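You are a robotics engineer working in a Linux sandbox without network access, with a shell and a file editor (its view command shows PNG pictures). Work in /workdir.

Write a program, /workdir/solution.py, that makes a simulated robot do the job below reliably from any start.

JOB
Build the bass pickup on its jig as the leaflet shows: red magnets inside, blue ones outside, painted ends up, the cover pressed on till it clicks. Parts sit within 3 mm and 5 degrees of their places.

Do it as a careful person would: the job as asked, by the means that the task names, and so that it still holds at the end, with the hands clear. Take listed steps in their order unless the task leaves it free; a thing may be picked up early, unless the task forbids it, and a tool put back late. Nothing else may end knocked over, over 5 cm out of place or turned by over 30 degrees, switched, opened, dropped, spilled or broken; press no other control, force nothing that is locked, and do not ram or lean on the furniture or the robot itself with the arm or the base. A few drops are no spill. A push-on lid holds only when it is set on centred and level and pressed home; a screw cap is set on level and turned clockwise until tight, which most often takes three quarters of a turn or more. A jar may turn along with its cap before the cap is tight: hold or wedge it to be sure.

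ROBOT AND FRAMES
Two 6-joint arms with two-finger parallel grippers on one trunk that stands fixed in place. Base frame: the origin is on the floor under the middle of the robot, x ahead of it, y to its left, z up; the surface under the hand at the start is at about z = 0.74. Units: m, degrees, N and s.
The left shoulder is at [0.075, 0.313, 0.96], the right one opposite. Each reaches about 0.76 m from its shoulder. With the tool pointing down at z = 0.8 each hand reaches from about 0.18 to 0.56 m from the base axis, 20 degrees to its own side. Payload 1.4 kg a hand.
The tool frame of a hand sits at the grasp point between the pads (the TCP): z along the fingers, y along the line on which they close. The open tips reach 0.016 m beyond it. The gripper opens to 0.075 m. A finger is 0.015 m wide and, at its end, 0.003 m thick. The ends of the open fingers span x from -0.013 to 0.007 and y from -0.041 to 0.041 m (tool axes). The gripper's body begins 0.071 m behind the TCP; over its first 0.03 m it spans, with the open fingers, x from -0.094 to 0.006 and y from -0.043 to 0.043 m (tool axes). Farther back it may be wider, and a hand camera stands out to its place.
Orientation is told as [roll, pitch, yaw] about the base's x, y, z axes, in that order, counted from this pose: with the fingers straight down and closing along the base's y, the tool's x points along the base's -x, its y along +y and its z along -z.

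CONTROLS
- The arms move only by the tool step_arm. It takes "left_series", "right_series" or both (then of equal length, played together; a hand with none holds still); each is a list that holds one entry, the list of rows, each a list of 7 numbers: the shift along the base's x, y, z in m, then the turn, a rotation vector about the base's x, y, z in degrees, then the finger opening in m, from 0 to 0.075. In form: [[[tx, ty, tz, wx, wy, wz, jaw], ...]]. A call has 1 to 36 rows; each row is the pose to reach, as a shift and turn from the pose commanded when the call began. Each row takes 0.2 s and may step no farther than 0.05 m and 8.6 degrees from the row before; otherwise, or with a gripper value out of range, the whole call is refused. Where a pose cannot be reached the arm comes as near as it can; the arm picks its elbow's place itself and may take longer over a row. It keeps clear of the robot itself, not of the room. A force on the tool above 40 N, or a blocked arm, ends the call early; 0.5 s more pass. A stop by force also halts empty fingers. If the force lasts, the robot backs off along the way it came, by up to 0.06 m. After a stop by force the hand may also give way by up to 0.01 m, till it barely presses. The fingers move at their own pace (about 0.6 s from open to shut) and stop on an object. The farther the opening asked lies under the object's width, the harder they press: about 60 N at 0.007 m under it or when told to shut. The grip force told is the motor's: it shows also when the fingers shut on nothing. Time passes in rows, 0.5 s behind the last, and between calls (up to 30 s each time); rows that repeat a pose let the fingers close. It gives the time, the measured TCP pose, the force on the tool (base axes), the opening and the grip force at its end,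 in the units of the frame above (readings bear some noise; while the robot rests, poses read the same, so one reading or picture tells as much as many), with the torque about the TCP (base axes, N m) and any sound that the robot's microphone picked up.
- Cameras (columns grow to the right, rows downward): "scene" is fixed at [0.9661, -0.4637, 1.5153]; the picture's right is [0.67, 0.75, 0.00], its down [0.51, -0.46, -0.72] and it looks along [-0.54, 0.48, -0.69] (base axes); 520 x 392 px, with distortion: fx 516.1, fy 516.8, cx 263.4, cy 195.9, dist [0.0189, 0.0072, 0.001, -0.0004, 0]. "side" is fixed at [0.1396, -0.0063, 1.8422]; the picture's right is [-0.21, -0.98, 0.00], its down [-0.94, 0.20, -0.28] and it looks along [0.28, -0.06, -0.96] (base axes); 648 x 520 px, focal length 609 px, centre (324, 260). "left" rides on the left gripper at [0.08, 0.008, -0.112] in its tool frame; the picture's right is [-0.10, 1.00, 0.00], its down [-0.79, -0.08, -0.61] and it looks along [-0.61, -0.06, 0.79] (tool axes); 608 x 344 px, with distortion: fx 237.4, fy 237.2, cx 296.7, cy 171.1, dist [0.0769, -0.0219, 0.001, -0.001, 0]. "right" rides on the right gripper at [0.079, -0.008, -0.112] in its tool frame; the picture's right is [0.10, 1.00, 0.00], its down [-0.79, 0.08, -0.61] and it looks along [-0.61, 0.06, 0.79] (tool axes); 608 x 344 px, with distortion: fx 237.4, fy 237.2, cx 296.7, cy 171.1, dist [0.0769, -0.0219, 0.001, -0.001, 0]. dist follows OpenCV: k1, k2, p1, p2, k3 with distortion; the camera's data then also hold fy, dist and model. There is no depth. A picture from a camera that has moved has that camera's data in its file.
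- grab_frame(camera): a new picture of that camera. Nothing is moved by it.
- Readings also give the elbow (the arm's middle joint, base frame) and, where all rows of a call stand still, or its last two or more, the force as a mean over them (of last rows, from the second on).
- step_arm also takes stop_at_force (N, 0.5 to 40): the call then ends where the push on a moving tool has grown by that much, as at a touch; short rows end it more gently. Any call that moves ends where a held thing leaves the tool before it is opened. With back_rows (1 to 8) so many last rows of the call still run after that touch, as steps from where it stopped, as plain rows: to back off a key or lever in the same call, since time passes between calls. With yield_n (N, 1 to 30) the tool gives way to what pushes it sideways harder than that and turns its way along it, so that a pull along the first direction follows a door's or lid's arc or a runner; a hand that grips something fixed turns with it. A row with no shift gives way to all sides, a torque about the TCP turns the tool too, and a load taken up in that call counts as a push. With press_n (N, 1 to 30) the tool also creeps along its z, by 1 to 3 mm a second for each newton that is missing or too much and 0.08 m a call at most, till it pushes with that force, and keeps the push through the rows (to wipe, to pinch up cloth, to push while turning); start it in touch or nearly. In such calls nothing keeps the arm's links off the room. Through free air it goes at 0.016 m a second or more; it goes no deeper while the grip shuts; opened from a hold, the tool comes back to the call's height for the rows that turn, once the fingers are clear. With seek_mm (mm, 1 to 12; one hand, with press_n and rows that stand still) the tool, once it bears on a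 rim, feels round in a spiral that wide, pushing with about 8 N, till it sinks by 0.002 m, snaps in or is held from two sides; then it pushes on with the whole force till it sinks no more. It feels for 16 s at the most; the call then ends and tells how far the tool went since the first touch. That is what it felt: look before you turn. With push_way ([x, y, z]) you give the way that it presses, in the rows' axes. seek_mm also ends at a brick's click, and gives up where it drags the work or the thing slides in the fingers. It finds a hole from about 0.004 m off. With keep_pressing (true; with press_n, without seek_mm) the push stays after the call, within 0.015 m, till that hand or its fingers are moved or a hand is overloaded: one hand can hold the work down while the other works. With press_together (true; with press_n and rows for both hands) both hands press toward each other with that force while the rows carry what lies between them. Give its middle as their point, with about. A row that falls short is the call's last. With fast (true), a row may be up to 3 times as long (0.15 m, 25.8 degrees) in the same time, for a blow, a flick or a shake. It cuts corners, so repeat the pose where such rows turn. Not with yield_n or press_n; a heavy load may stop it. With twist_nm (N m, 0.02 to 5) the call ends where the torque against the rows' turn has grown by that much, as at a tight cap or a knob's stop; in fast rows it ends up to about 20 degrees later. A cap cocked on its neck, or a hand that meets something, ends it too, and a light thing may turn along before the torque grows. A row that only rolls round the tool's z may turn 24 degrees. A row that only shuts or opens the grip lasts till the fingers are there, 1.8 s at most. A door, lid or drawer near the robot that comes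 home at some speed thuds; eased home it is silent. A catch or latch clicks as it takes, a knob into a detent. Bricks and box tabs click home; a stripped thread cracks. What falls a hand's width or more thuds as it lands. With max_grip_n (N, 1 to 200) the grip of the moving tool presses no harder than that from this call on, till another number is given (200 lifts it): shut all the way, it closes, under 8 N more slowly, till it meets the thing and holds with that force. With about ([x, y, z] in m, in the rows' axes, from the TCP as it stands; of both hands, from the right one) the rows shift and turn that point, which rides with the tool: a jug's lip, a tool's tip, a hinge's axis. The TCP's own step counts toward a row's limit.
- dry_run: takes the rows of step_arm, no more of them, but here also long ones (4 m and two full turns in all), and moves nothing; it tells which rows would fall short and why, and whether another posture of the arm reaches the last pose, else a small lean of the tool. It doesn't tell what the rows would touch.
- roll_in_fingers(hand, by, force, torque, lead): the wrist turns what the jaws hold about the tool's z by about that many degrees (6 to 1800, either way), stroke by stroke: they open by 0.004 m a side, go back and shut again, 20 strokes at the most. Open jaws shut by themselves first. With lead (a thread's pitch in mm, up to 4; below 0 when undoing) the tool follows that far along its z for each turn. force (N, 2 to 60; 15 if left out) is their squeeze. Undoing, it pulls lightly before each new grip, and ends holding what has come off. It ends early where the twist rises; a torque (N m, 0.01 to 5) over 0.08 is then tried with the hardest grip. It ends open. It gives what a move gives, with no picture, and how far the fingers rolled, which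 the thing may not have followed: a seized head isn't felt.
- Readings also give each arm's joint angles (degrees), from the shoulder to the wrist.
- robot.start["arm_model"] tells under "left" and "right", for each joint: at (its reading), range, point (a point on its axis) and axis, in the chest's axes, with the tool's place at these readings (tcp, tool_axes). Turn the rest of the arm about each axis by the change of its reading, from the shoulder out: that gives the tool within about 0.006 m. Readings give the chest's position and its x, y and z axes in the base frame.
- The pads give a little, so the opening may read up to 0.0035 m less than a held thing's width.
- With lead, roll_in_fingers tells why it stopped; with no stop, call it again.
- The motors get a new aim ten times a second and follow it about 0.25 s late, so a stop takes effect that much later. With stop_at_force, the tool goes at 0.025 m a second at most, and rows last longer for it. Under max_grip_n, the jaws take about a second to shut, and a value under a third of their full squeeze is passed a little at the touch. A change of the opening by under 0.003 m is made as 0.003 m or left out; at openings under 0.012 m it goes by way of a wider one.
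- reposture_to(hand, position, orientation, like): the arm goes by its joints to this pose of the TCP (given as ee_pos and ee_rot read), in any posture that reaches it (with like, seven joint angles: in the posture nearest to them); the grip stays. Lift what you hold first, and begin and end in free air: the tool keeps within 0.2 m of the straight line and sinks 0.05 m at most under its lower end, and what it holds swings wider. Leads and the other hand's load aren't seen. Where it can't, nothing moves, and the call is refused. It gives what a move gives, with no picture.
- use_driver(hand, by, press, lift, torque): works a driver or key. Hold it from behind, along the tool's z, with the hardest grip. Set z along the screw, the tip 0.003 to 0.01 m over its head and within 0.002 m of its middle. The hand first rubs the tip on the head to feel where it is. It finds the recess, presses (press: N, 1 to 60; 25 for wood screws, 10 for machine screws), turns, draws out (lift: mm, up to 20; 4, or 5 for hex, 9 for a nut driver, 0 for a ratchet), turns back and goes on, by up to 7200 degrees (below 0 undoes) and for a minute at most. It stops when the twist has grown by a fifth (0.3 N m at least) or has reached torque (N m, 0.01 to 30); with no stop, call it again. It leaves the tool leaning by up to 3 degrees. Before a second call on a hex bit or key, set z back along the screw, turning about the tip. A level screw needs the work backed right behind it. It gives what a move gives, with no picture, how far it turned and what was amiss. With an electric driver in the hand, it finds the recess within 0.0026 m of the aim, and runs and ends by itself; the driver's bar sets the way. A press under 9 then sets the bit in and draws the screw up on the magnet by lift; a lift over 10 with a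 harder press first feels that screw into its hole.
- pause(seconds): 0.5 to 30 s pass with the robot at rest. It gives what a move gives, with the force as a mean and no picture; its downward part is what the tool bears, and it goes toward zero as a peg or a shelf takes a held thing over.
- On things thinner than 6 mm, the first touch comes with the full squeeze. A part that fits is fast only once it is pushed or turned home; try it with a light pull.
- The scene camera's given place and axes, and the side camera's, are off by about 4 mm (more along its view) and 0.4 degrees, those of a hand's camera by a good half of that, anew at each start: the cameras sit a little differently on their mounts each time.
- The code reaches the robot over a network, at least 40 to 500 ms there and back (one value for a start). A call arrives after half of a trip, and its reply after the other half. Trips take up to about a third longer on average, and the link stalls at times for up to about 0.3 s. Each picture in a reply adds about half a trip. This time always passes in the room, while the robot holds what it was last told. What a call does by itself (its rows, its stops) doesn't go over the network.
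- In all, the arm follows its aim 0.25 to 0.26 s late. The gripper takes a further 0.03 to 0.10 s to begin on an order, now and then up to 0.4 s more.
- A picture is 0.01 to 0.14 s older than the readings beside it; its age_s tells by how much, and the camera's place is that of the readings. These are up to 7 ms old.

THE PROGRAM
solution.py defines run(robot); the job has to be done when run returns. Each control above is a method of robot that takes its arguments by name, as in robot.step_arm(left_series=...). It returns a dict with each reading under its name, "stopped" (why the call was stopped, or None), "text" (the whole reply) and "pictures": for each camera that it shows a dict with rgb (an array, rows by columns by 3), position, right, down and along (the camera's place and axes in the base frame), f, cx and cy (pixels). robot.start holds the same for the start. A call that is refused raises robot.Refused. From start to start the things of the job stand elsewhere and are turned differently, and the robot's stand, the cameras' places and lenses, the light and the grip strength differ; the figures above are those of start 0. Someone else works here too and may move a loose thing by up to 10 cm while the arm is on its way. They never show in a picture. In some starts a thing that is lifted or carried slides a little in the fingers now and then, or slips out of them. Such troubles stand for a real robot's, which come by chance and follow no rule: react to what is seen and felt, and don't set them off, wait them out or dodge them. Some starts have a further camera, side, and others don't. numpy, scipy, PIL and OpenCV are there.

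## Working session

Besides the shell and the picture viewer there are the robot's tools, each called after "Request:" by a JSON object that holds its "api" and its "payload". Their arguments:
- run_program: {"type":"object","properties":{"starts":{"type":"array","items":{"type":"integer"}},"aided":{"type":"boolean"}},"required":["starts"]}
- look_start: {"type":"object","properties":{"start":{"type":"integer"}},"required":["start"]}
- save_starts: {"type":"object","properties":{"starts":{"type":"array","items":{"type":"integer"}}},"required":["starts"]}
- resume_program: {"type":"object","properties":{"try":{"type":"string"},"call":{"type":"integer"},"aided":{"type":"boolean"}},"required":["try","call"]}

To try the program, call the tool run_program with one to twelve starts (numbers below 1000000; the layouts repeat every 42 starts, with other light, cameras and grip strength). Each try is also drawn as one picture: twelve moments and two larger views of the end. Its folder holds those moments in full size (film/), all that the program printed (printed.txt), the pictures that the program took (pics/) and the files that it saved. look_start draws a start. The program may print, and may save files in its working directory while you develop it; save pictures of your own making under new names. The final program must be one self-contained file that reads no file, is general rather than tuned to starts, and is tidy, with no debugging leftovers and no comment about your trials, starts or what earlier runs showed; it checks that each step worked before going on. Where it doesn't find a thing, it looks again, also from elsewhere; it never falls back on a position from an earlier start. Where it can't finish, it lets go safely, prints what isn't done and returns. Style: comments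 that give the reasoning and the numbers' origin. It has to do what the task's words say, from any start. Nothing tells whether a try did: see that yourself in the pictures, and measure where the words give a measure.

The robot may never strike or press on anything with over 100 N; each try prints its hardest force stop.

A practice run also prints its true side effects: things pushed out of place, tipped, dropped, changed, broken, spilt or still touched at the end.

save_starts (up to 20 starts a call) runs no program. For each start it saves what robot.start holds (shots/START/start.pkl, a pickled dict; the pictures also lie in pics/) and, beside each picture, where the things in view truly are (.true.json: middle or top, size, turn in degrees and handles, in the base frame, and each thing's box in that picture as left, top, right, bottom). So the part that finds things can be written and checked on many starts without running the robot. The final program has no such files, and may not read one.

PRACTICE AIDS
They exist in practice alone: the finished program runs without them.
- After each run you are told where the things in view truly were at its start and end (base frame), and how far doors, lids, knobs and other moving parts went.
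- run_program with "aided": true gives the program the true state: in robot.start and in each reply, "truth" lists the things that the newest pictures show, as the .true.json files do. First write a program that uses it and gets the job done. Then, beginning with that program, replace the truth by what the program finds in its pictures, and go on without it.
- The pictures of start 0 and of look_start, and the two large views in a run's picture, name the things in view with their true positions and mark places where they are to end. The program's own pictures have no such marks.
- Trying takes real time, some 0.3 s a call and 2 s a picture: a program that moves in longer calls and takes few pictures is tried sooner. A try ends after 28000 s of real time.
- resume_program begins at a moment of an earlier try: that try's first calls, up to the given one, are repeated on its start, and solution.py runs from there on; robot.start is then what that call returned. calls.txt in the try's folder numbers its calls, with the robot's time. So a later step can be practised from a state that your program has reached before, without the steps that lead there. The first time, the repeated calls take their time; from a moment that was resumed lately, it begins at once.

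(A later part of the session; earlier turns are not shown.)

```bash
cd /workdir && cat src/6_job.py
```

```text
# ---------------------------------------------------------------- the job

MOVED_A_LITTLE = spread(6, 6, 1, 2, 2, 6)
JUST_GRIPPED = spread(1.2, 1.2, 1.2, 0.7, 2.5, 0.5)     # the pads leave a plate free to turn about y only
MAGNET_GRIPPED = spread(0.7, 0.3, 0.5, 0.4, 0.6, 0.01)  # pictures tell little of its depth and tilt
SLIPPED = spread(5, 1, 5, 1, 8, 1)
MAGNET_SLIPPED = spread(0.7, 0.3, 5, 0.4, 4, 0.01)     # its weight draws it along its axis
JUST_LEFT = spread(1.2, 1.2, 3, 2.5, 2.5, 1.5)
MAGNET_LEFT = spread(0.5, 0.5, 3, 1, 1, 0.01)
GRIP = 45.0                         # N
AIMS = [(0, 0), (0, 0), (0.8, 0), (-0.8, 0), (0, 0.6), (0, -0.6), (0, 0)]     # beside the guides, try by try
SETBACKS = 7                        # so many are put up with for one part
ROUNDS = 90                         # four times what the job takes without any

# Places from which the table is looked over, in rounds: back from the jig, across to the hand's
# own side, height, and yaw toward the other side.
LOOKOUTS = ([(110, 90, 890, 0), (110, 220, 890, 0), (110, 330, 890, 0)],
            [(200, 360, 880, 0), (200, 190, 880, 0), (200, 30, 880, 0)],
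            [(70, 10, 860, 30), (60, 160, 860, 40), (50, 290, 860, 40), (70, 420, 870, 40)])


class Builder:
    """Carries the job out, one part after the other."""

    def __init__(self, robot):
        self.bench = bench = Bench()
        self.arms = [Arm(robot, name, bench.belief) for name in ("left", "right")]
        self.parked = set(self.arms)
        self.random, self.setbacks = np.random.default_rng(0), 0        # setbacks at the present step
        self.seated = {}            # seat: the part that has been seen to sit in it
        baseplate, coil, top_plate, _ = bench.plates
        # The leaflet's steps. The baseplate rests on a pad 1.1 mm over the jig. Guides: the jig's
        # pins, the baseplate's pins, the coil's bores, the red magnets, and for the cover the top
        # plate's rim and then the coil's.
        self.steps = {
            "baseplate": [Seat("brass", bench.jig, flat(0, 0, 16.1), 11)],
            "coil": [Seat("copper", baseplate, flat(0, 0, 5), 10)],
            "magnets": [Seat(colour, coil, flat(x, 0, 0), 14) for x, colour in zip(BORES, ("blue", "red", "red", "blue"))],
            "top plate": [Seat("black", coil, flat(0, 0, 14), 12)],
            "cover": [Seat("cream", coil, np.eye(4), 14, passing=Seat("cream", top_plate, np.eye(4), 4))],
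        }

    # -- getting about

    def travel(self, arm, goal):
        """Takes the hand to a pose by way of the air over the parts. The way is made higher, and
        drawn back from the leaflet, until it passes everything with room to spare."""
        if arm in self.parked:
            for other in self.arms:
                self.park(other)
            self.parked.discard(arm)
            arm.command_known = False
        arm.settle_command()
        start, body, ways = arm.pose(), arm.body(), []
        if arm.joints(goal)[1] < -3:
            raise Trouble(f"the {arm.name} arm does not reach that far")
        for back, height in ((0, 0), (0, 790), (0, 815), (0, 850), (50, 850), (110, 880), (170, 910)):
            out, over = (rigid((-back, 0, max(0, height - (apply(pose, body[:, :3])[:, 2] - body[:, 3]).min()))) @ pose
                         for pose in (start, goal))
            up, down = np.vstack([arm.q, arm.line(start, out)]), np.vstack([arm.line(over, goal), arm.within_limits(arm.joints(goal)[0])])
            path = np.vstack([up, np.linspace(up[-1], down[0], 40), down])
            spare = self.bench.clearance(arm.spheres(path, body))
            # Far from its ends the way needs more room, as the arm trails its aim at speed.
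            to_ends = np.min([norm((arm.pose(path) - pose)[:, :3, 3], axis=1) for pose in (start, goal)], 0)
            wanted = np.minimum(min(spare[0], spare[-1], 8) - 1 + to_ends / 6, 22)
            ways.append(((spare - wanted).min(), path[1:]))
            if ways[-1][0] >= 0:
                break
        self.must(arm, arm.follow(max(ways, key=lambda way: way[0])[1]))

    def park(self, arm):
        if arm not in self.parked:
            self.travel(arm, tool_pose((260, 400 * arm.side, 940)))
            self.parked.add(arm)

    @staticmethod
    def must(arm, done):
        if arm.load and arm.gap < arm.load.shape.size[1] - 5:
            raise Trouble(f"the {arm.load.name} slipped out of the fingers")
        if not done:
            raise Trouble(f"the {arm.name} arm stopped short: {arm.reply['stopped'] or 'out of reach'}")

    # -- looking

    def survey(self):
        """Looks over the table with both hands and finds all loose parts anew, from more places
        as long as something is missing."""
        bench, views, adrift = self.bench, [], []
        for part in bench.boards + bench.plates + bench.magnets:
            if part not in self.seated.values():
                bench.forget(part)
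        try:
            for lookouts in LOOKOUTS:
                for arm in sorted(self.arms, key=self.parked.__contains__):
                    for back, across, height, yaw in lookouts:
                        x, y = (520, 0) if bench.jig.pose is None else bench.jig.pose[:2, 3]
                        self.travel(arm, arm.within_reach(tool_pose((x - back, y + arm.side * across, height), -arm.side * yaw * DEG)))
                        views.append(arm.look())
                        if not bench.sight_jig(views[-1]) and bench.jig.pose is None:
                            adrift.append(views[-1])
                if bench.jig.pose is not None:
                    while adrift:
                        bench.sight_jig(adrift.pop())
                    bench.find_slabs(views)
                    if bench.leaflet is None:
                        bench.find_leaflet(views)
                    bench.find_magnets(views)
                    note("survey", *[f"\n  {t.name} {t.pose[:3, 3].round(1)} {yaw_of(t.pose) / DEG:.0f} {tilt_of(t.pose) / DEG:.0f}" for t in bench.known()])
                    if all(part.pose is not None for part in bench.plates + bench.magnets):
                        return
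        finally:
            for view in views:
                bench.belief.drop(view)

    def look(self, arm, part=None, slack=np.zeros((6, 6))):
        """Takes a picture and measures the part in the hand, the plates near it and, last, the
        given part, whose fit is returned."""
        bench, view = self.bench, arm.look()
        try:
            if arm.load:
                foot = np.r_[(arm.pose() @ arm.hold)[:3, 3], 0]
                if arm.load.shape.kind == "plate" or bench.clearance(foot[None]) > 15:      # a bore's rim can pass for a magnet's
                    self.measure_load(arm, view)
                view.held = [(arm.load.shape, inv(arm.mount) @ arm.hold)]
            for thing in bench.known():
                if thing is not part and thing not in bench.magnets and norm((thing.pose - arm.pose())[:2, 3]) < thing.shape.size[0] / 2 + 70:
                    bench.measure(view, thing)
            if part:
                fit = bench.measure(view, part)
                return fit if fit.good or not slack.any() else bench.measure(view, part, slack=slack)
        finally:
            bench.belief.drop(view)

    def inspect(self, part):
        """Measures a part from the front, 40 degrees off the vertical, where its height shows."""
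        arm = min(self.arms, key=self.parked.__contains__)
        self.travel(arm, arm.within_reach(tool_pose(part.pose[:3, 3] + (part.shape.size[2] + 55) * UP, 0, -20 * DEG)))
        if not self.look(arm, part, MOVED_A_LITTLE).good:
            raise Trouble(f"the {part.name} is not where it should be")

    def measure_load(self, arm, view):
        """The part is taken to lie as it was gripped, unless it fits much better as if it had
        slid. The fingers often shade it, so its colour doesn't count here."""
        shape, expected = arm.load.shape.in_air, inv(arm.mount) @ arm.gripped
        doubt, slipped = (JUST_GRIPPED, SLIPPED) if shape.kind == "plate" else (MAGNET_GRIPPED, MAGNET_SLIPPED)
        if shape.kind == "lying":       # it only goes to the table, and is seen end on
            return
        fit = view.polish(shape, inv(arm.mount) @ arm.hold, expected, doubt, ())
        if fit.edges < 0.8:
            fit = max(fit, view.fit(shape, expected, doubt), key=lambda fit: fit.edges)
        if fit.edges < 0.6:
            slid, top = view.fit(shape, expected, slipped), shape.size[2] * UP
            moved = norm(view.project(point(slid.pose, top)) - view.project(point(fit.pose, top)))
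            if slid.edges > max(fit.edges + 0.3, 0.7) and (shape.kind == "plate" or moved > 2):
                fit = slid
        if fit.edges < 0.5 and shape.kind == "plate":
            raise Trouble(f"the {arm.load.name} is not seen in the hand")
        change = to_twist(inv(expected) @ fit.pose)
        if change @ np.linalg.solve(doubt, change) > 12 and fit.edges > 0.7:
            fit = view.polish(shape, fit.pose, expected, slipped, ())
            note("slid", change, to_twist(inv(expected) @ fit.pose))
            arm.gripped = arm.mount @ fit.pose
        note_fit(view, shape, fit)
        arm.hold = arm.mount @ fit.pose

    # -- taking a part

    def take(self, route):
        bench, arm, part = self.bench, route.arm, route.part
        _, width, height = part.shape.size
        arm.opening = width + PLAY_TO_TAKE[1]
        for each in self.arms:
            each.snapped = False
        self.travel(arm, drawn_back(route.tool, 60))
        if not self.look(arm, part, MOVED_A_LITTLE).good:
            raise Trouble(f"the {part.name} is not where it was")
        low = height < 6 or part.shape.kind == "lying"      # the fingertips go down to what it lies on
        self.descend(arm, part, route.turn @ route.grasp, min(height, 12) + 10, (-2.5, 0.6) if low else (-2, 1.6),
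                     {"plate": 4, "upright": 1.8, "lying": 2.5}[part.shape.kind], 3)
        short = apply(inv(part.pose) @ arm.pose(), TIP_CORNERS)[:, 2].min()
        if height < 6 and short > 0.5:      # nearly shut, the fingers get lower beside a propped plate
            arm.opening = width + 3
            self.must(arm, arm.slide_to(lifted(arm.pose(), -short), free=False))
        self.must(arm, arm.grip(0, max_grip_n=GRIP))
        note("gap", arm.gap)
        if not width - 4 < arm.gap < width + 1.5:
            raise Trouble(f"the fingers did not close on the {part.name}")
        hold = inv(arm.pose()) @ part.pose @ route.turn
        # The pads centre the part and square it with themselves.
        hold[:3, :3] = rigid(turn=np.cross(hold[:3, 1], (0, np.sign(hold[1, 1]), 0)))[:3, :3] @ hold[:3, :3]
        hold[1, 3] = 0
        arm.load, arm.hold, arm.gripped = part, hold, hold
        bench.forget(part)
        self.must(arm, arm.slide_to(lifted(arm.pose(), 30)))
        self.look(arm)
        note("hold", to_twist(inv(hold) @ arm.hold))

    def descend(self, arm, part, tool, rise, heights, along, across):
        """Brings the empty hand down by rise to a pose in the part's axes: to between two heights
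        from it, and within so much along and across the fingers. What a descent misses is
        allowed for in the next."""
        (low, high), allowance = heights, np.zeros(3)
        up = (drawn_back(part.pose @ tool, 1) - part.pose @ tool)[:3, 3]
        middle = (low + high) / 2 * up
        for attempt in range(7):
            self.must(arm, arm.slide_to(drawn_back(part.pose @ tool, rise)))
            fit = self.look(arm, part, MOVED_A_LITTLE)
            if not fit.good and (attempt or fit.seen > 0.5 and fit.colour < 0.1):
                raise Trouble(f"the {part.name} is not where it was")
            self.must(arm, arm.slide_to(rigid(allowance + middle) @ part.pose @ tool, free=low + high > -1))
            self.look(arm, part)
            error, closing = point(arm.pose(), FINGERTIP) - point(part.pose @ tool, FINGERTIP), arm.pose()[:3, 1]
            note("descend", part.name, error, error @ closing)
            if (low - 0.25 * attempt < error @ up < high + 0.15 * attempt and abs(error @ closing) < across
                    and abs(error @ np.cross(closing, up)) < along + 0.2 * attempt):
                return
            allowance -= 0.5 * np.clip(error - middle, -4, 4)
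        raise Trouble(f"the fingers do not get down to the {part.name}")

    # -- setting it down

    def way_down(self, arm, seat):
        """The least cost of bringing the held part to a seat, the part's turn there, and how high
        it is let go: higher than planned if it lies deeper in the hand than planned."""
        drops, (turns, slanting) = seat.drop + np.arange(4), placings(arm.load.shape)
        tools = np.array([lifted(seat.pose, drop) @ turns @ inv(arm.hold) for drop in drops])
        costs = effort(self.bench, arm, tools, arm.load.shape.size[1] + PLAY_TO_LEAVE, None) + slanting + 1.5 * (drops[:, None] - seat.drop)
        drop, turn = np.unravel_index(costs.argmin(), costs.shape)
        return costs.min(), turns[turn], drops[drop]

    def deliver(self, arm, seat):
        """Brings the held part onto its guides and leaves it there."""
        part = arm.load
        for attempt in range(len(AIMS)):
            cost, turn, drop = self.way_down(arm, seat)
            note("deliver", cost, drop, tilt_of(turn) / DEG)
            if cost >= NEVER:
                raise Trouble(f"the {part.name} lies so in the hand that it can't go to its seat")
            first, aim = seat.guides[0], turn @ flat(*AIMS[attempt], 0)
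            self.travel(arm, lifted(first.pose, first.entry + 26) @ turn @ inv(arm.hold))
            self.look(arm)
            if self.line_up(arm, first, aim) and all(self.coax(arm, guide, aim) for guide in seat.guides) and self.lower(arm, seat, turn, drop):
                self.leave(arm, seat.pose, seat.base)
                return
            self.must(arm, arm.slide_to(lifted(arm.pose(), 16), free=False))
        raise Trouble(f"the {part.name} does not go down")

    def lower(self, arm, seat, turn, drop):
        """Takes the held part down its guides to where it is let go, with a light push if it rubs."""
        above = seat.offset_of(arm.pose() @ arm.hold, arm.load.shape)[1]
        for force in (0, 4):
            if above < drop + 1.5:
                return True
            if force:
                self.must(arm, arm.push(arm.hold[:3, 3], force))
            else:
                self.must(arm, arm.slide_to(lifted(seat.pose, drop - 1.5) @ turn @ inv(arm.hold), pace=4, free=False))
            self.look(arm)
            above = seat.offset_of(arm.pose() @ arm.hold, arm.load.shape)[1]
            note("down", *seat.offset_of(arm.pose() @ arm.hold, arm.load.shape))
        return above < seat.entry - 5

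    def set_down(self, arm, seats):
        """Puts the held part on the table, at the handiest of the seats. If it lies so in the
        hand that none suits, it goes down as it hangs."""
        (cost, turn, drop), seat = min(((self.way_down(arm, seat), seat) for seat in seats), key=lambda way: way[0][0])
        tool, part = lifted(seat.pose, drop) @ turn @ inv(arm.hold), arm.load
        note("deliver", cost, drop)
        if cost >= NEVER:
            tool, body = arm.within_reach(rigid((seat.pose - arm.pose())[:3, 3]) @ arm.pose()), arm.body()
            tool = lifted(tool, TABLE - (apply(tool, body[:, :3])[:, 2] - body[:, 3]).min())
        self.travel(arm, lifted(tool, 22))
        self.look(arm)
        self.must(arm, arm.slide_to(lifted(tool, -2), pace=5, free=False))
        self.must(arm, arm.push(FINGERTIP, 1.0))
        pose = arm.pose() @ arm.hold
        note("down", pose[:3, 3], tilt_of(pose) / DEG)
        if part.shape.kind == "lying" and tilt_of(pose) > 60 * DEG:
            pose, part.shape = rigid(point(pose, (part.shape.size[0] / 2, 0, 6))), UPRIGHT_MAGNET[part.shape.colour]
        self.leave(arm, flat(*pose[:2, 3], TABLE, yaw_of(pose)), self.bench.jig)
        self.inspect(part)
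        note("left", part.name, part.pose[:3, 3])

    def leave(self, arm, pose, base):
        """Lets go of the held part, which should then come to rest at that pose."""
        part = arm.load
        self.let_go(arm)
        self.bench.put(part, pose, JUST_LEFT if part.shape.kind == "plate" else MAGNET_LEFT, base)

    def let_go(self, arm):
        """Opens just clear of what is between the fingers, rises, and then opens wide."""
        arm.load = None
        self.must(arm, arm.grip(max(arm.opening, arm.gap + PLAY_TO_LEAVE[1] + 1)))
        self.must(arm, arm.slide_to(lifted(arm.pose(), 30)))
        self.must(arm, arm.grip(75))

    def gauge(self, arm, seat, turn):
        """Looks, and returns the held part's twist from where it meets a seat's guides, the turns
        of shoulder and wrist that take it there, and what each of the wrist's turns does to it."""
        self.look(arm)
        pose, count = arm.pose() @ arm.hold, 4 if arm.load.shape.kind == "plate" else 3
        moving, steered = [1, 3, 4, 5][:count], [0, 1, 2, 5][:count]
        off = to_twist(inv(lifted(seat.pose, seat.entry) @ turn) @ pose)
        rates, change, wanted = arm.rates(pose, arm.true()), np.zeros(6), -off
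        wanted[2] = min(wanted[2] - 0.5, 0)
        change[moving] = np.linalg.solve(rates[np.ix_(steered, moving)], wanted[steered])
        note("thread", off, change / DEG)
        return off, change, rates * change * WRIST

    def line_up(self, arm, seat, turn):
        """Brings the held part from over its guides down to them. Moves of the whole arm scatter
        by more than the lead-ins catch. So the wrist alone lines the part up, allowing for the arc
        on which the shoulder alone then lowers it. Returns False if the part hangs aslant."""
        reach = arm.load.shape.size[0] / 2 - 6
        self.must(arm, arm.slide_to(lifted(seat.pose, seat.entry + 5.5) @ turn @ inv(arm.hold)))
        for step in range(10):
            off, change, shares = self.gauge(arm, seat, turn)
            x, y, *_, yaw = shares.sum(1)
            if norm(off[3:5]) > 4 * DEG or reach * abs(off[4]) > 2:
                return False
            if np.hypot(x, abs(y) + reach * abs(yaw)) < 0.5 + 0.08 * step or off[2] - reach * abs(off[4]) < 0.3:
                break
            self.must(arm, arm.trim(change * (np.maximum(norm(shares[:2], axis=0), reach * abs(shares[5])) > 0.3)))
        self.must(arm, arm.dip(change[1] + 0.6 * DEG))
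        return True

    def coax(self, arm, seat, turn):
        """Returns whether the held part gets onto the guides. While it stays on top of them it is
        pushed lightly and rubbed round and round, ever wider."""
        reach = arm.load.shape.size[0] / 2 - 6
        for wiggle in (2, 4, 5.5, 7, 0):
            off, change, _ = self.gauge(arm, seat, turn)
            beside, high_end = norm(off[:2]), off[2] + reach * abs(off[4])
            # An error along the line of sight shows both beside and below.
            if beside < 5 and high_end < -2.5 - max(beside - 1.5, 0):
                note("threaded")
                return True
            if not wiggle or off[2] < 1 and beside > 4 or abs(off[4]) > 5 * DEG:
                break
            self.must(arm, arm.push(arm.hold[:3, 3], 3, change * WRIST, wiggle))
        if arm.load.shape.kind == "upright" and not wiggle and -3 < off[2] < 7:
            # It rests on the rim, some 0.3 mm down the chamfer, which tells its depth in the picture.
            sight = (arm.hold - arm.mount)[:3, 3]
            arm.gripped = arm.hold = rigid(-0.7 * (off[2] + 0.3) * sight / (arm.pose()[2, :3] @ sight)) @ arm.hold
        note("missed")
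        return False

    def press(self, part):
        """Presses on a part that is on its guides, in steps of rising force, till it clicks. The
        fingertips go to either side of the row of magnets or, on the cover, beyond its ends."""
        bench, (_, width, height) = self.bench, part.shape.size
        corners, ways = lower_corner(LEANS), []
        for arm, (yaw, gap) in product(self.arms, [(0, max(width - 13, 0))] + [(90 * DEG, 75)] * (part.shape is COVER)):
            tools = symmetries(part.shape)[:, None] @ [tool_pose(height * UP, yaw, lean) @ rigid(-tip) for lean, tip in zip(LEANS, corners)]
            costs = effort(bench, arm, lifted(part.pose @ tools, 1), [gap], part) + (LEANS / (15 * DEG)) ** 2 + yaw + self.chance(1)
            turn, lean = np.unravel_index(costs.argmin(), costs.shape)
            ways.append((costs.min(), arm, gap, tools[turn, lean], corners[lean]))
        cost, arm, gap, tool, corner = min(ways, key=lambda way: way[0])
        note("press", arm.name, gap, tilt_of(tool) / DEG - 180, cost)
        if cost >= NEVER:
            raise Trouble(f"no hand can press on the {part.name}")
        arm.opening = gap
        self.travel(arm, lifted(part.pose @ tool, 40))
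        self.look(arm, part)
        self.descend(arm, part, tool, 16, (-3, 0.6), 4, 2)
        for force in (4, 10, 15, 20, 24, 28, 32, 35, 38) if part.shape is COVER else (4, 8):
            if not self.snapped:
                done = arm.push(corner, force, wiggle=2 * (force < 9))
                note("pushed", force, arm.reply[arm.name + "_wrist_force"], arm.swell, point(inv(part.pose) @ arm.pose(), corner))
                if not done:
                    break
        arm.settle_command()
        arm.ease()
        self.let_go(arm)
        bench.belief.loosen(part, JUST_LEFT)

    @property
    def snapped(self):
        return any(arm.snapped for arm in self.arms)

    # -- the whole job

    def open_seats(self):
        """The empty seats of the first step that isn't done."""
        for seats in self.steps.values():
            if any(seat not in self.seated for seat in seats):
                return [seat for seat in seats if seat not in self.seated]
        return []

    def advance(self, seats):
        """Does the next thing toward filling one of the seats."""
        bench = self.bench
        parts = [part for part in bench.plates + bench.magnets if part.pose is not None and part not in self.seated.values()
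                 and any(seat.colour == part.shape.colour for seat in seats)]
        if not parts:
            raise Trouble(f"the {seats[0].colour} part is not found")
        arrived = [part for part in parts if bench.jig.covers(part.pose[:3, 3])]
        if any(self.settle(part, seats) for part in arrived):
            return
        route = plan(bench, self.arms, arrived or parts, seats, self.chance)
        note("route", route.part.name, describe(route))
        if route.cost >= NEVER:
            raise Trouble(f"no hand gets at the {route.part.name}")
        self.take(route)
        if route.seat.entry:
            self.deliver(route.arm, route.seat)
        else:
            self.set_down(route.arm, [route.seat])

    def chance(self, shape):
        """Random costs that grow with each setback, so that what failed isn't simply repeated."""
        return self.random.random(shape) * 2 * self.setbacks

    def settle(self, part, seats):
        """Checks a part that is on the jig, and presses it home if it is on its guides but not
        down. Returns whether it then sits in one of the seats."""
        for pressed in (False, True):
            self.inspect(part)
            seat = min((seat for seat in seats if seat.colour == part.shape.colour), key=lambda seat: norm((seat.pose - part.pose)[:2, 3]))
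            beside, above, turned = seat.offset_of(part.pose, part.shape)
            note("left", part.name, beside, above, turned / DEG)
            if beside > 2 or above > seat.entry - 3 or turned > 8 * DEG or part.shape.kind == "lying":
                return False
            if self.snapped if part.shape is COVER else above < (1.8 if part.shape.kind == "plate" else 2.5):
                self.seat(part, seat)
                return True
            if not pressed:
                self.press(part)
        if part.shape is COVER:
            raise Trouble("the cover does not click")
        return False

    def seat(self, part, seat):
        """Notes that a part sits in its seat, which then tells its pose best. Only the top plate
        has so much play that it is measured again, as the cover has to pass it."""
        self.bench.put(part, seat.pose, SEATED_LOOSELY if part.shape is TOP_PLATE else SEATED, seat.base)
        self.seated[seat], self.setbacks = part, 0
        if part.shape is TOP_PLATE:
            self.inspect(part)
            note("top plate", to_twist(inv(seat.pose) @ part.pose))

    def free_hands(self):
        """After a setback: a part that is still held is set down on the table."""
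        for arm in self.arms:
            if arm not in self.parked and (arm.load or arm.opening < 75):
                arm.settle_command()
                if arm.load and arm.grip(0) and arm.gap > arm.load.shape.size[1] - 5:
                    self.must(arm, arm.slide_to(lifted(arm.pose(), 35)))
                    self.set_down(arm, table_seats(self.bench, arm.load))
                else:
                    self.let_go(arm)

    def build(self):
        """Works through the steps. After a setback it frees the hands and looks everything over anew."""
        sure = False
        for _ in range(ROUNDS):
            if not self.open_seats() or self.setbacks >= SETBACKS:
                return
            try:
                if not sure:
                    self.free_hands()
                    self.survey()
                    sure = True
                self.advance(self.open_seats())
            except Trouble as trouble:
                print("Setback:", trouble)
                note("TROUBLE", trouble)
                self.setbacks, sure = self.setbacks + 1, False

    def finish(self):
        """Leaves the hands empty and clear of the work, and tells how far the job has got."""
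        for action in [self.free_hands] + [lambda arm=arm: self.park(arm) for arm in self.arms]:
            for _ in range(3):
                try:
                    action()
                    break
                except Trouble as trouble:
                    print("While clearing away:", trouble)
        undone = [name for name, seats in self.steps.items() if any(seat not in self.seated for seat in seats)]
        print("Not done: " + ", ".join(undone) if undone else "The pickup is built and its cover has clicked.")


def run(robot):
    builder = Builder(robot)
    try:
        builder.build()
    finally:
        builder.finish()
```

```bash
cd /workdir && cat src/1_base.py
```

```text
"""Builds the bass pickup on its jig: baseplate, coil, magnets, top plate, cover.

The holes leave about 0.3 mm of play and their lead-ins catch about 1 mm, while the arms'
readings are off by degrees and their joints stick and slip. So every part is measured by its
edges in a hand camera, and a held part is steered onto its seat as both are seen in one picture.

Lengths are in mm and angles in radians; they are converted only where the robot is called.
Poses are 4x4 matrices. A "twist" is a small move (shift, turn) in the moved thing's own axes.
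"""
import re
from contextlib import suppress
from itertools import product

import cv2
import numpy as np
from scipy.linalg import block_diag
from scipy.ndimage import gaussian_filter1d
from scipy.spatial.transform import Rotation

DEG = np.pi / 180
TABLE = 740.0                       # height of the table top, from the task
UP = np.array([0.0, 0.0, 1.0])
inv = np.linalg.inv
norm = np.linalg.norm


class Trouble(Exception):
    """A step did not work out; the message says what was noticed."""


# ---------------------------------------------------------------- geometry

def rigid(shift=(0, 0, 0), turn=(0, 0, 0)):
    """Pose(s) from shift(s) and rotation vector(s)."""
    shift, turn = np.broadcast_arrays(np.asarray(shift, float), np.asarray(turn, float))
    poses = np.tile(np.eye(4), shift.shape[:-1] + (1, 1))
    poses[..., :3, :3] = Rotation.from_rotvec(turn.reshape(-1, 3).copy()).as_matrix().reshape(shift.shape + (3,))
    poses[..., :3, 3] = shift
    return poses


def from_twist(twist):
    return rigid(twist[..., :3], twist[..., 3:])


def turn_of(pose):
    matrix = pose[..., :3, :3]
    return Rotation.from_matrix(matrix.reshape(-1, 3, 3).copy()).as_rotvec().reshape(matrix.shape[:-1])


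def to_twist(pose):
    return np.concatenate([pose[..., :3, 3], turn_of(pose)], -1)


def apply(pose, points):
    """The points (n x 3) moved by one pose or by each of many."""
    return np.asarray(points, float) @ np.swapaxes(pose[..., :3, :3], -1, -2) + pose[..., None, :3, 3]


def point(pose, local):
    return pose[..., :3, :3] @ np.asarray(local, float) + pose[..., :3, 3]


def flat(x, y, z, yaw=0.0):
    return rigid((x, y, z), (0, 0, yaw))


def yaw_of(pose):
    return np.arctan2(pose[1, 0], pose[0, 0])


def tilt_of(pose):
    return np.arccos(np.clip(pose[..., 2, 2], -1, 1))


def lifted(pose, height):
    return rigid((0, 0, height)) @ pose


def drawn_back(tool, distance):
    """The tool's pose(s) as nearly straight up as goes without moving along the closing line."""
    up = UP - tool[..., :3, 1] * tool[..., 2:3, 1]
    return rigid(distance * up / norm(up, axis=-1, keepdims=True)) @ tool


def carried(source, target):
    """The matrix that turns a twist of the source pose into that of a target fixed to it."""
    relative = inv(target) @ source
    turn = relative[:3, :3]
    return np.block([[turn, np.cross(relative[:3, 3], turn.T).T], [np.zeros((3, 3)), turn]])


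def spread(*sigmas):
    """Covariance of a twist from three deviations in mm and three in degrees."""
    return np.diag(np.square(np.array(sigmas) * [1, 1, 1, DEG, DEG, DEG]))


FINGERS_DOWN = np.diag([-1.0, 1.0, -1.0, 1.0])      # the tool's axes at zero roll, pitch and yaw


def tool_pose(position, yaw=0.0, lean=0.0):
    """Fingers down, then leant about their closing line (above 0 the camera rises)."""
    return rigid(position, (0, 0, yaw)) @ rigid(turn=(0, lean, 0)) @ FINGERS_DOWN


# ---------------------------------------------------------------- what things look like

class Shape:
    """A rigid thing as points on its edges. The origin is the middle of its underside, x runs
    along it and z is up. Each point has the edge's direction and the normals of the two faces
    that meet there, which tell from where the edge is seen. skin: points, with normals, that
    have the thing's colour; halo: points just outside its outline, which should not."""

    def __init__(self, size, colour, corner=0.0, kind="plate"):
        self.size, self.colour, self.corner = np.array(size, float), colour, corner
        self.kind = kind            # "plate", or for a magnet "upright" or "lying"
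        self.holes, self.posts, self.in_air = [], [], self
        self.swell = 0.15           # pixels by which blur may move the whole outline in or out
        self.edges, self.skin, self.halo = np.zeros((0, 17)), np.zeros((0, 6)), np.zeros((0, 6))

    def add_edge(self, points, along, face_a, face_b, crease=True, depth=0.0):
        """crease: shows also where both faces are in sight. depth: height of the wall under
        (or, below 0, over) the edge, whose other rim blurs into it when seen from above."""
        columns = [np.broadcast_to(c, points.shape) for c in (points, along, face_a, face_b, -depth * UP)]
        extra = np.tile([float(crease), float(depth < 0)], (len(points), 1))
        self.edges = np.vstack([self.edges, np.hstack(columns + [extra])])

    def add_rim(self, points, normals, height, depth, crease, foot_shows):
        along = np.cross(UP, normals)
        self.add_edge(points + height * UP, along, UP, normals, crease, depth)
        if foot_shows:
            self.add_edge(points, along, -UP, normals, False, -depth)

    def corners(self, margin=0.0):
        half = self.size[:2] / 2 + margin
        return np.array([(a * half[0], b * half[1], z) for a in (-1, 1) for b in (-1, 1) for z in (0, self.size[2])])


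def ring(count):
    angles = (np.arange(count) + 0.5) * 2 * np.pi / count
    return np.c_[np.cos(angles), np.sin(angles), np.zeros(count)]


def rectangle(length, width, corner, pitch):
    """Points round a rectangle with round corners, and the outward normal at each."""
    inner = np.array([length / 2 - corner, width / 2 - corner, 0])
    normals = [ring(12)] if corner else []
    points = [np.sign(n) * inner + n * corner for n in normals]
    for axis in (0, 1):
        count = max(int(2 * inner[1 - axis] / pitch), min(7, int(inner[1 - axis])))
        run = np.outer((np.arange(count) + 0.5) / count * 2 - 1, np.eye(3)[1 - axis] * inner[1 - axis])
        for outward in (np.eye(3)[axis], -np.eye(3)[axis]):
            points.append(run + outward * (inner[axis] + corner))
            normals.append(np.tile(outward, (count, 1)))
    return np.vstack(points), np.vstack(normals)


def slab(size, corner, colour, holes=(), posts=(), shaded=True):
    """A plate with round corners, holes (x, y, radius) and posts on its top (x, y, length,
    width, height). shaded: its walls look unlike its top."""
    shape = Shape(size, colour, corner)
    shape.holes, shape.posts = holes, posts
    length, width, height = size
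    points, normals = rectangle(length, width, corner, length / 36)
    shape.halo = np.vstack([np.c_[points + margin * normals + z * UP, way * normals][start::4]
                            for margin, start in ((3, 0), (9, 2)) for z, way in ((0, 1), (height, -1))])
    shape.add_rim(points, normals, height, shaded * height, shaded, True)
    for x, y, radius in holes:
        outward = ring(14 if radius > 4 else 6)
        shape.add_rim(outward * radius + (x, y, 0), -outward, height, 0, shaded, not shaded)
    for x, y, long, wide, high in posts:
        if wide > 5:                # a pin is too thin for its two sides to be told apart
            points, normals = rectangle(long, wide, 0, 8)
            shape.add_rim(points + (x, y, 0), normals, height + high, 0, True, False)
    shape.skin = np.array([(x, y, height, *UP) for x in np.linspace(3 - length / 2, length / 2 - 3, 12)
                           for y in np.linspace(3 - width / 2, width / 2 - 3, 4)
                           if all(np.hypot(x - a, y - b) > radius + 1.5 for a, b, radius in holes)])
    return shape


def rod(length, colour, foot_shows=False, sides_show=False):
    """A magnet: 12 mm thick, its painted end 4.6 mm long with a 1.2 mm chamfer."""
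    shape = Shape((12, 12, length), colour, 6, "upright")
    shape.swell, out = 0.5, ring(24)
    along, slope = np.cross(UP, out), (out + UP) / np.sqrt(2)
    shape.add_edge(out * 4.8 + length * UP, along, UP, slope, False)
    shape.add_edge(out * 4.2 + length * UP, along, out - 0.45 * UP, out - 0.45 * UP)    # where, seen aslant, the shade changes
    shape.add_edge(out * 6 + (length - 1.2) * UP, along, slope, out, False)
    shape.add_edge(out * 6 + (length - 4.6) * UP, along, out, out)
    for height in [length - 2.9] + sides_show * list(np.linspace(2, length - 6, 6)):
        shape.add_edge(out * 6 + height * UP, UP, out + 0.13 * along, out - 0.13 * along, False)
    if foot_shows:
        shape.add_edge(out * 5.5, along, -UP, out, False)
    shape.skin = np.vstack([np.c_[out * 3 + length * UP, out * 0 + UP], np.c_[out * 6 + (length - 2.5) * UP, out]])
    shape.halo = np.vstack([np.c_[out * 8 + (length - 7) * UP, out], np.c_[out * 8 + length * UP, -out]])
    return shape


def upright_rod(length, colour):
    """Upright, the bare steel mirrors the table and gives no edges to trust. In the air its
    foot stands out from what is behind it."""
    shape = rod(length, colour)
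    shape.in_air = rod(length, colour, foot_shows=True)
    return shape


def lying_rod(length, colour):
    """On its side, with the painted end toward -x, it mirrors the ceiling and its sides show."""
    shape, pose = rod(length, colour, sides_show=True), rigid((length / 2, 0, 6), (0, -np.pi / 2, 0))
    shape.size, shape.corner, shape.kind = shape.size[::-1], 0.0, "lying"
    for table in (shape.edges[:, :15], shape.skin, shape.halo):
        table[:] = (table.reshape(-1, 3) @ pose[:3, :3].T).reshape(table.shape)
        table[:, :3] += pose[:3, 3]
    return shape


# Sizes are as measured on the parts; the leaflet gives the order and the colours.
BORES = (-29.25, -9.75, 9.75, 29.25)
JIG = slab((159.3, 88.6, 15), 0, "grey", posts=[(x, 0, 4, 4, 12) for x in (-58, 58)])
BASEPLATE = slab((130.2, 42.2, 5), 5.4, "brass", [(x, 0, 2.25) for x in (-58, 58)], [(x, 0, 3.5, 3.5, 10) for x in (-42, 42)])
COIL = slab((94.6, 29.25, 14), 7.6, "copper", [(x, 0, 6.15) for x in BORES] + [(x, 0, 1.95) for x in (-42, 42)])
TOP_PLATE = slab((96, 30, 4), 6.35, "black", [(x, 0, 6.5) for x in BORES], shaded=False)
COVER = slab((103, 37.1, 21), 5.3, "cream", [(x, 0, 6.75) for x in BORES])
UPRIGHT_MAGNET = {"blue": upright_rod(23, "blue"), "red": upright_rod(26, "red")}
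LYING_MAGNET = {"blue": lying_rod(23, "blue"), "red": lying_rod(26, "red")}
PLATE_BOARD = slab((200, 149.5, 10), 6.3, "slate", posts=[(-33, y, 121.6, 7.7, 7) for y in (-19.5, 31.4)])
MAGNET_BOARD = slab((170, 135, 12), 6.7, "slate", [(x, -30, 6.6) for x in (-66, -22, 22, 66)])
MAGNET_HOLE_DEPTH = 7.0
WEIGHT = {"brass": 2.3, "copper": 1.4, "black": 0.15, "cream": 0.25, "red": 0.2, "blue": 0.2}     # N

# Colours as logarithms relative to the table's wood, which takes out each camera's cast and gain.
# The ranges are those measured on the parts, glare included. "Pink" is red + 0.65 blue: the
# wood's grain leaves it unchanged, so it tells pale brass and copper from the table.
COLOURS = {     # red/green, blue/green, pink, green
    "wood": ((-0.08, 0.13), (-0.16, 0.13), (-0.045, 0.06), (-0.8, 0.25)),
    "grey": ((-0.26, -0.08), (0.2, 0.46), (-0.02, 0.12), (-0.9, 0.6)),
    "paper": ((-0.26, -0.08), (0.16, 0.46), (-0.06, 0.12), (-0.6, 0.8)),
    "slate": ((-0.5, -0.24), (0.3, 0.6), (-0.15, 0.03), (-1.0, 0.2)),
    "brass": ((-0.17, 0.3), (-0.85, 0.19), (-0.5, -0.045), (-1.0, 0.7)),
    "copper": ((-0.1, 0.7), (-0.45, 0.3), (0.07, 0.5), (-1.5, 0.6)),
    "cream": ((-0.24, -0.09), (0.13, 0.33), (-0.06, 0.06), (0.06, 0.8)),
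    "black": ((-0.33, 0.0), (0.1, 0.55), (-0.1, 0.2), (-2.5, -0.6)),
    "red": ((0.2, 3.0), (0.05, 0.8), (0.42, 4.0), (-3.3, 0.2)),
    "blue": ((-2.0, -0.2), (0.62, 2.0), (-0.5, 0.5), (-2.5, 0.2)),
}
COLOUR_SOFTNESS = np.float32([0.03, 0.04, 0.02, 0.1])

# One finger in the tool's axes, measured from pictures of it, as cross-sections from the tip
# back: z, x of its back edge, x of its front (camera) edge, thickness.
FINGER = np.array([(16, -9, 6, 2.9), (5, -14, 6, 4.9), (-11.3, -26, 6, 7.85), (-23, -39, 6, 12.7),
                   (-38, -60, 6, 19), (-50, -95, 7, 23.5), (-66, -95, 7, 25)], float)
TIP_CORNERS = np.array([(6.0, 0, 16), (-9, 0, 16)])     # the line on which the fingers end
FINGERTIP = TIP_CORNERS.mean(0)


def lower_corner(lean):
    return TIP_CORNERS[1 * (lean > 0)]


def finger_section(z, gap, side):
    """The corners of a finger's cross-section: inner back, inner front, outer front, outer back."""
    back, front, thick = (np.interp(-z, -FINGER[:, 0], column) for column in FINGER.T[1:])
    inner, outer = side * gap / 2, side * (gap / 2 + thick)
    return np.array([(back, inner, z), (front, inner, z), (front, outer, z), (back, outer, z)])


def finger_shape(gap):
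    """The outline of the open fingers' ends as their own camera sees it. The inner line is that
    of a rounded edge, so it has its own measured points."""
    shape = Shape((0, 0, 0), None)
    facing = np.array([1.0, 0, 0])
    for side in (-1, 1):
        inner = [(np.interp(z, (-18, 0, 3, 12), (-28.7, -17.3, -14.9, -6.7)), side * gap / 2, z) for z in range(10, -13, -2)]
        outer = [finger_section(z, gap, side)[2] for z in range(13, -30, -3)]
        end = [(5.9, side * (gap / 2 + y), 16) for y in np.linspace(1.2, 2, 5)]
        for line in map(np.array, (inner, outer, end)):
            shape.add_edge(line, np.gradient(line, axis=0), facing, -facing)
    return shape


def hand_spheres(*gaps):
    """Spheres (middle, radius) that fill the hand, in the tool's axes, with the fingers at each of
    the gaps. Body and camera are larger than measured by a few mm, to keep that far off."""
    spheres = [(x, y, -82, 22) for x in (-77, -45, -12) for y in (-37, 0, 37)]
    spheres += [(45, 0, -110, 22), (97, 8, -113, 28), (97, -8, -113, 28), (-44, 0, -130, 40)]
    for gap, z in product(gaps, (14.5, 10, 5, -1, -8, -17, -28, -40, -52)):
        (back, inner, _), _, (front, outer, _), _ = finger_section(z, gap, 1)
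        radius = (outer - inner) / 2
        spheres += [(x, side * (inner + radius), z, radius) for x in np.linspace(back + radius, front - radius, 4) for side in (-1, 1)]
    return np.array(spheres)
```

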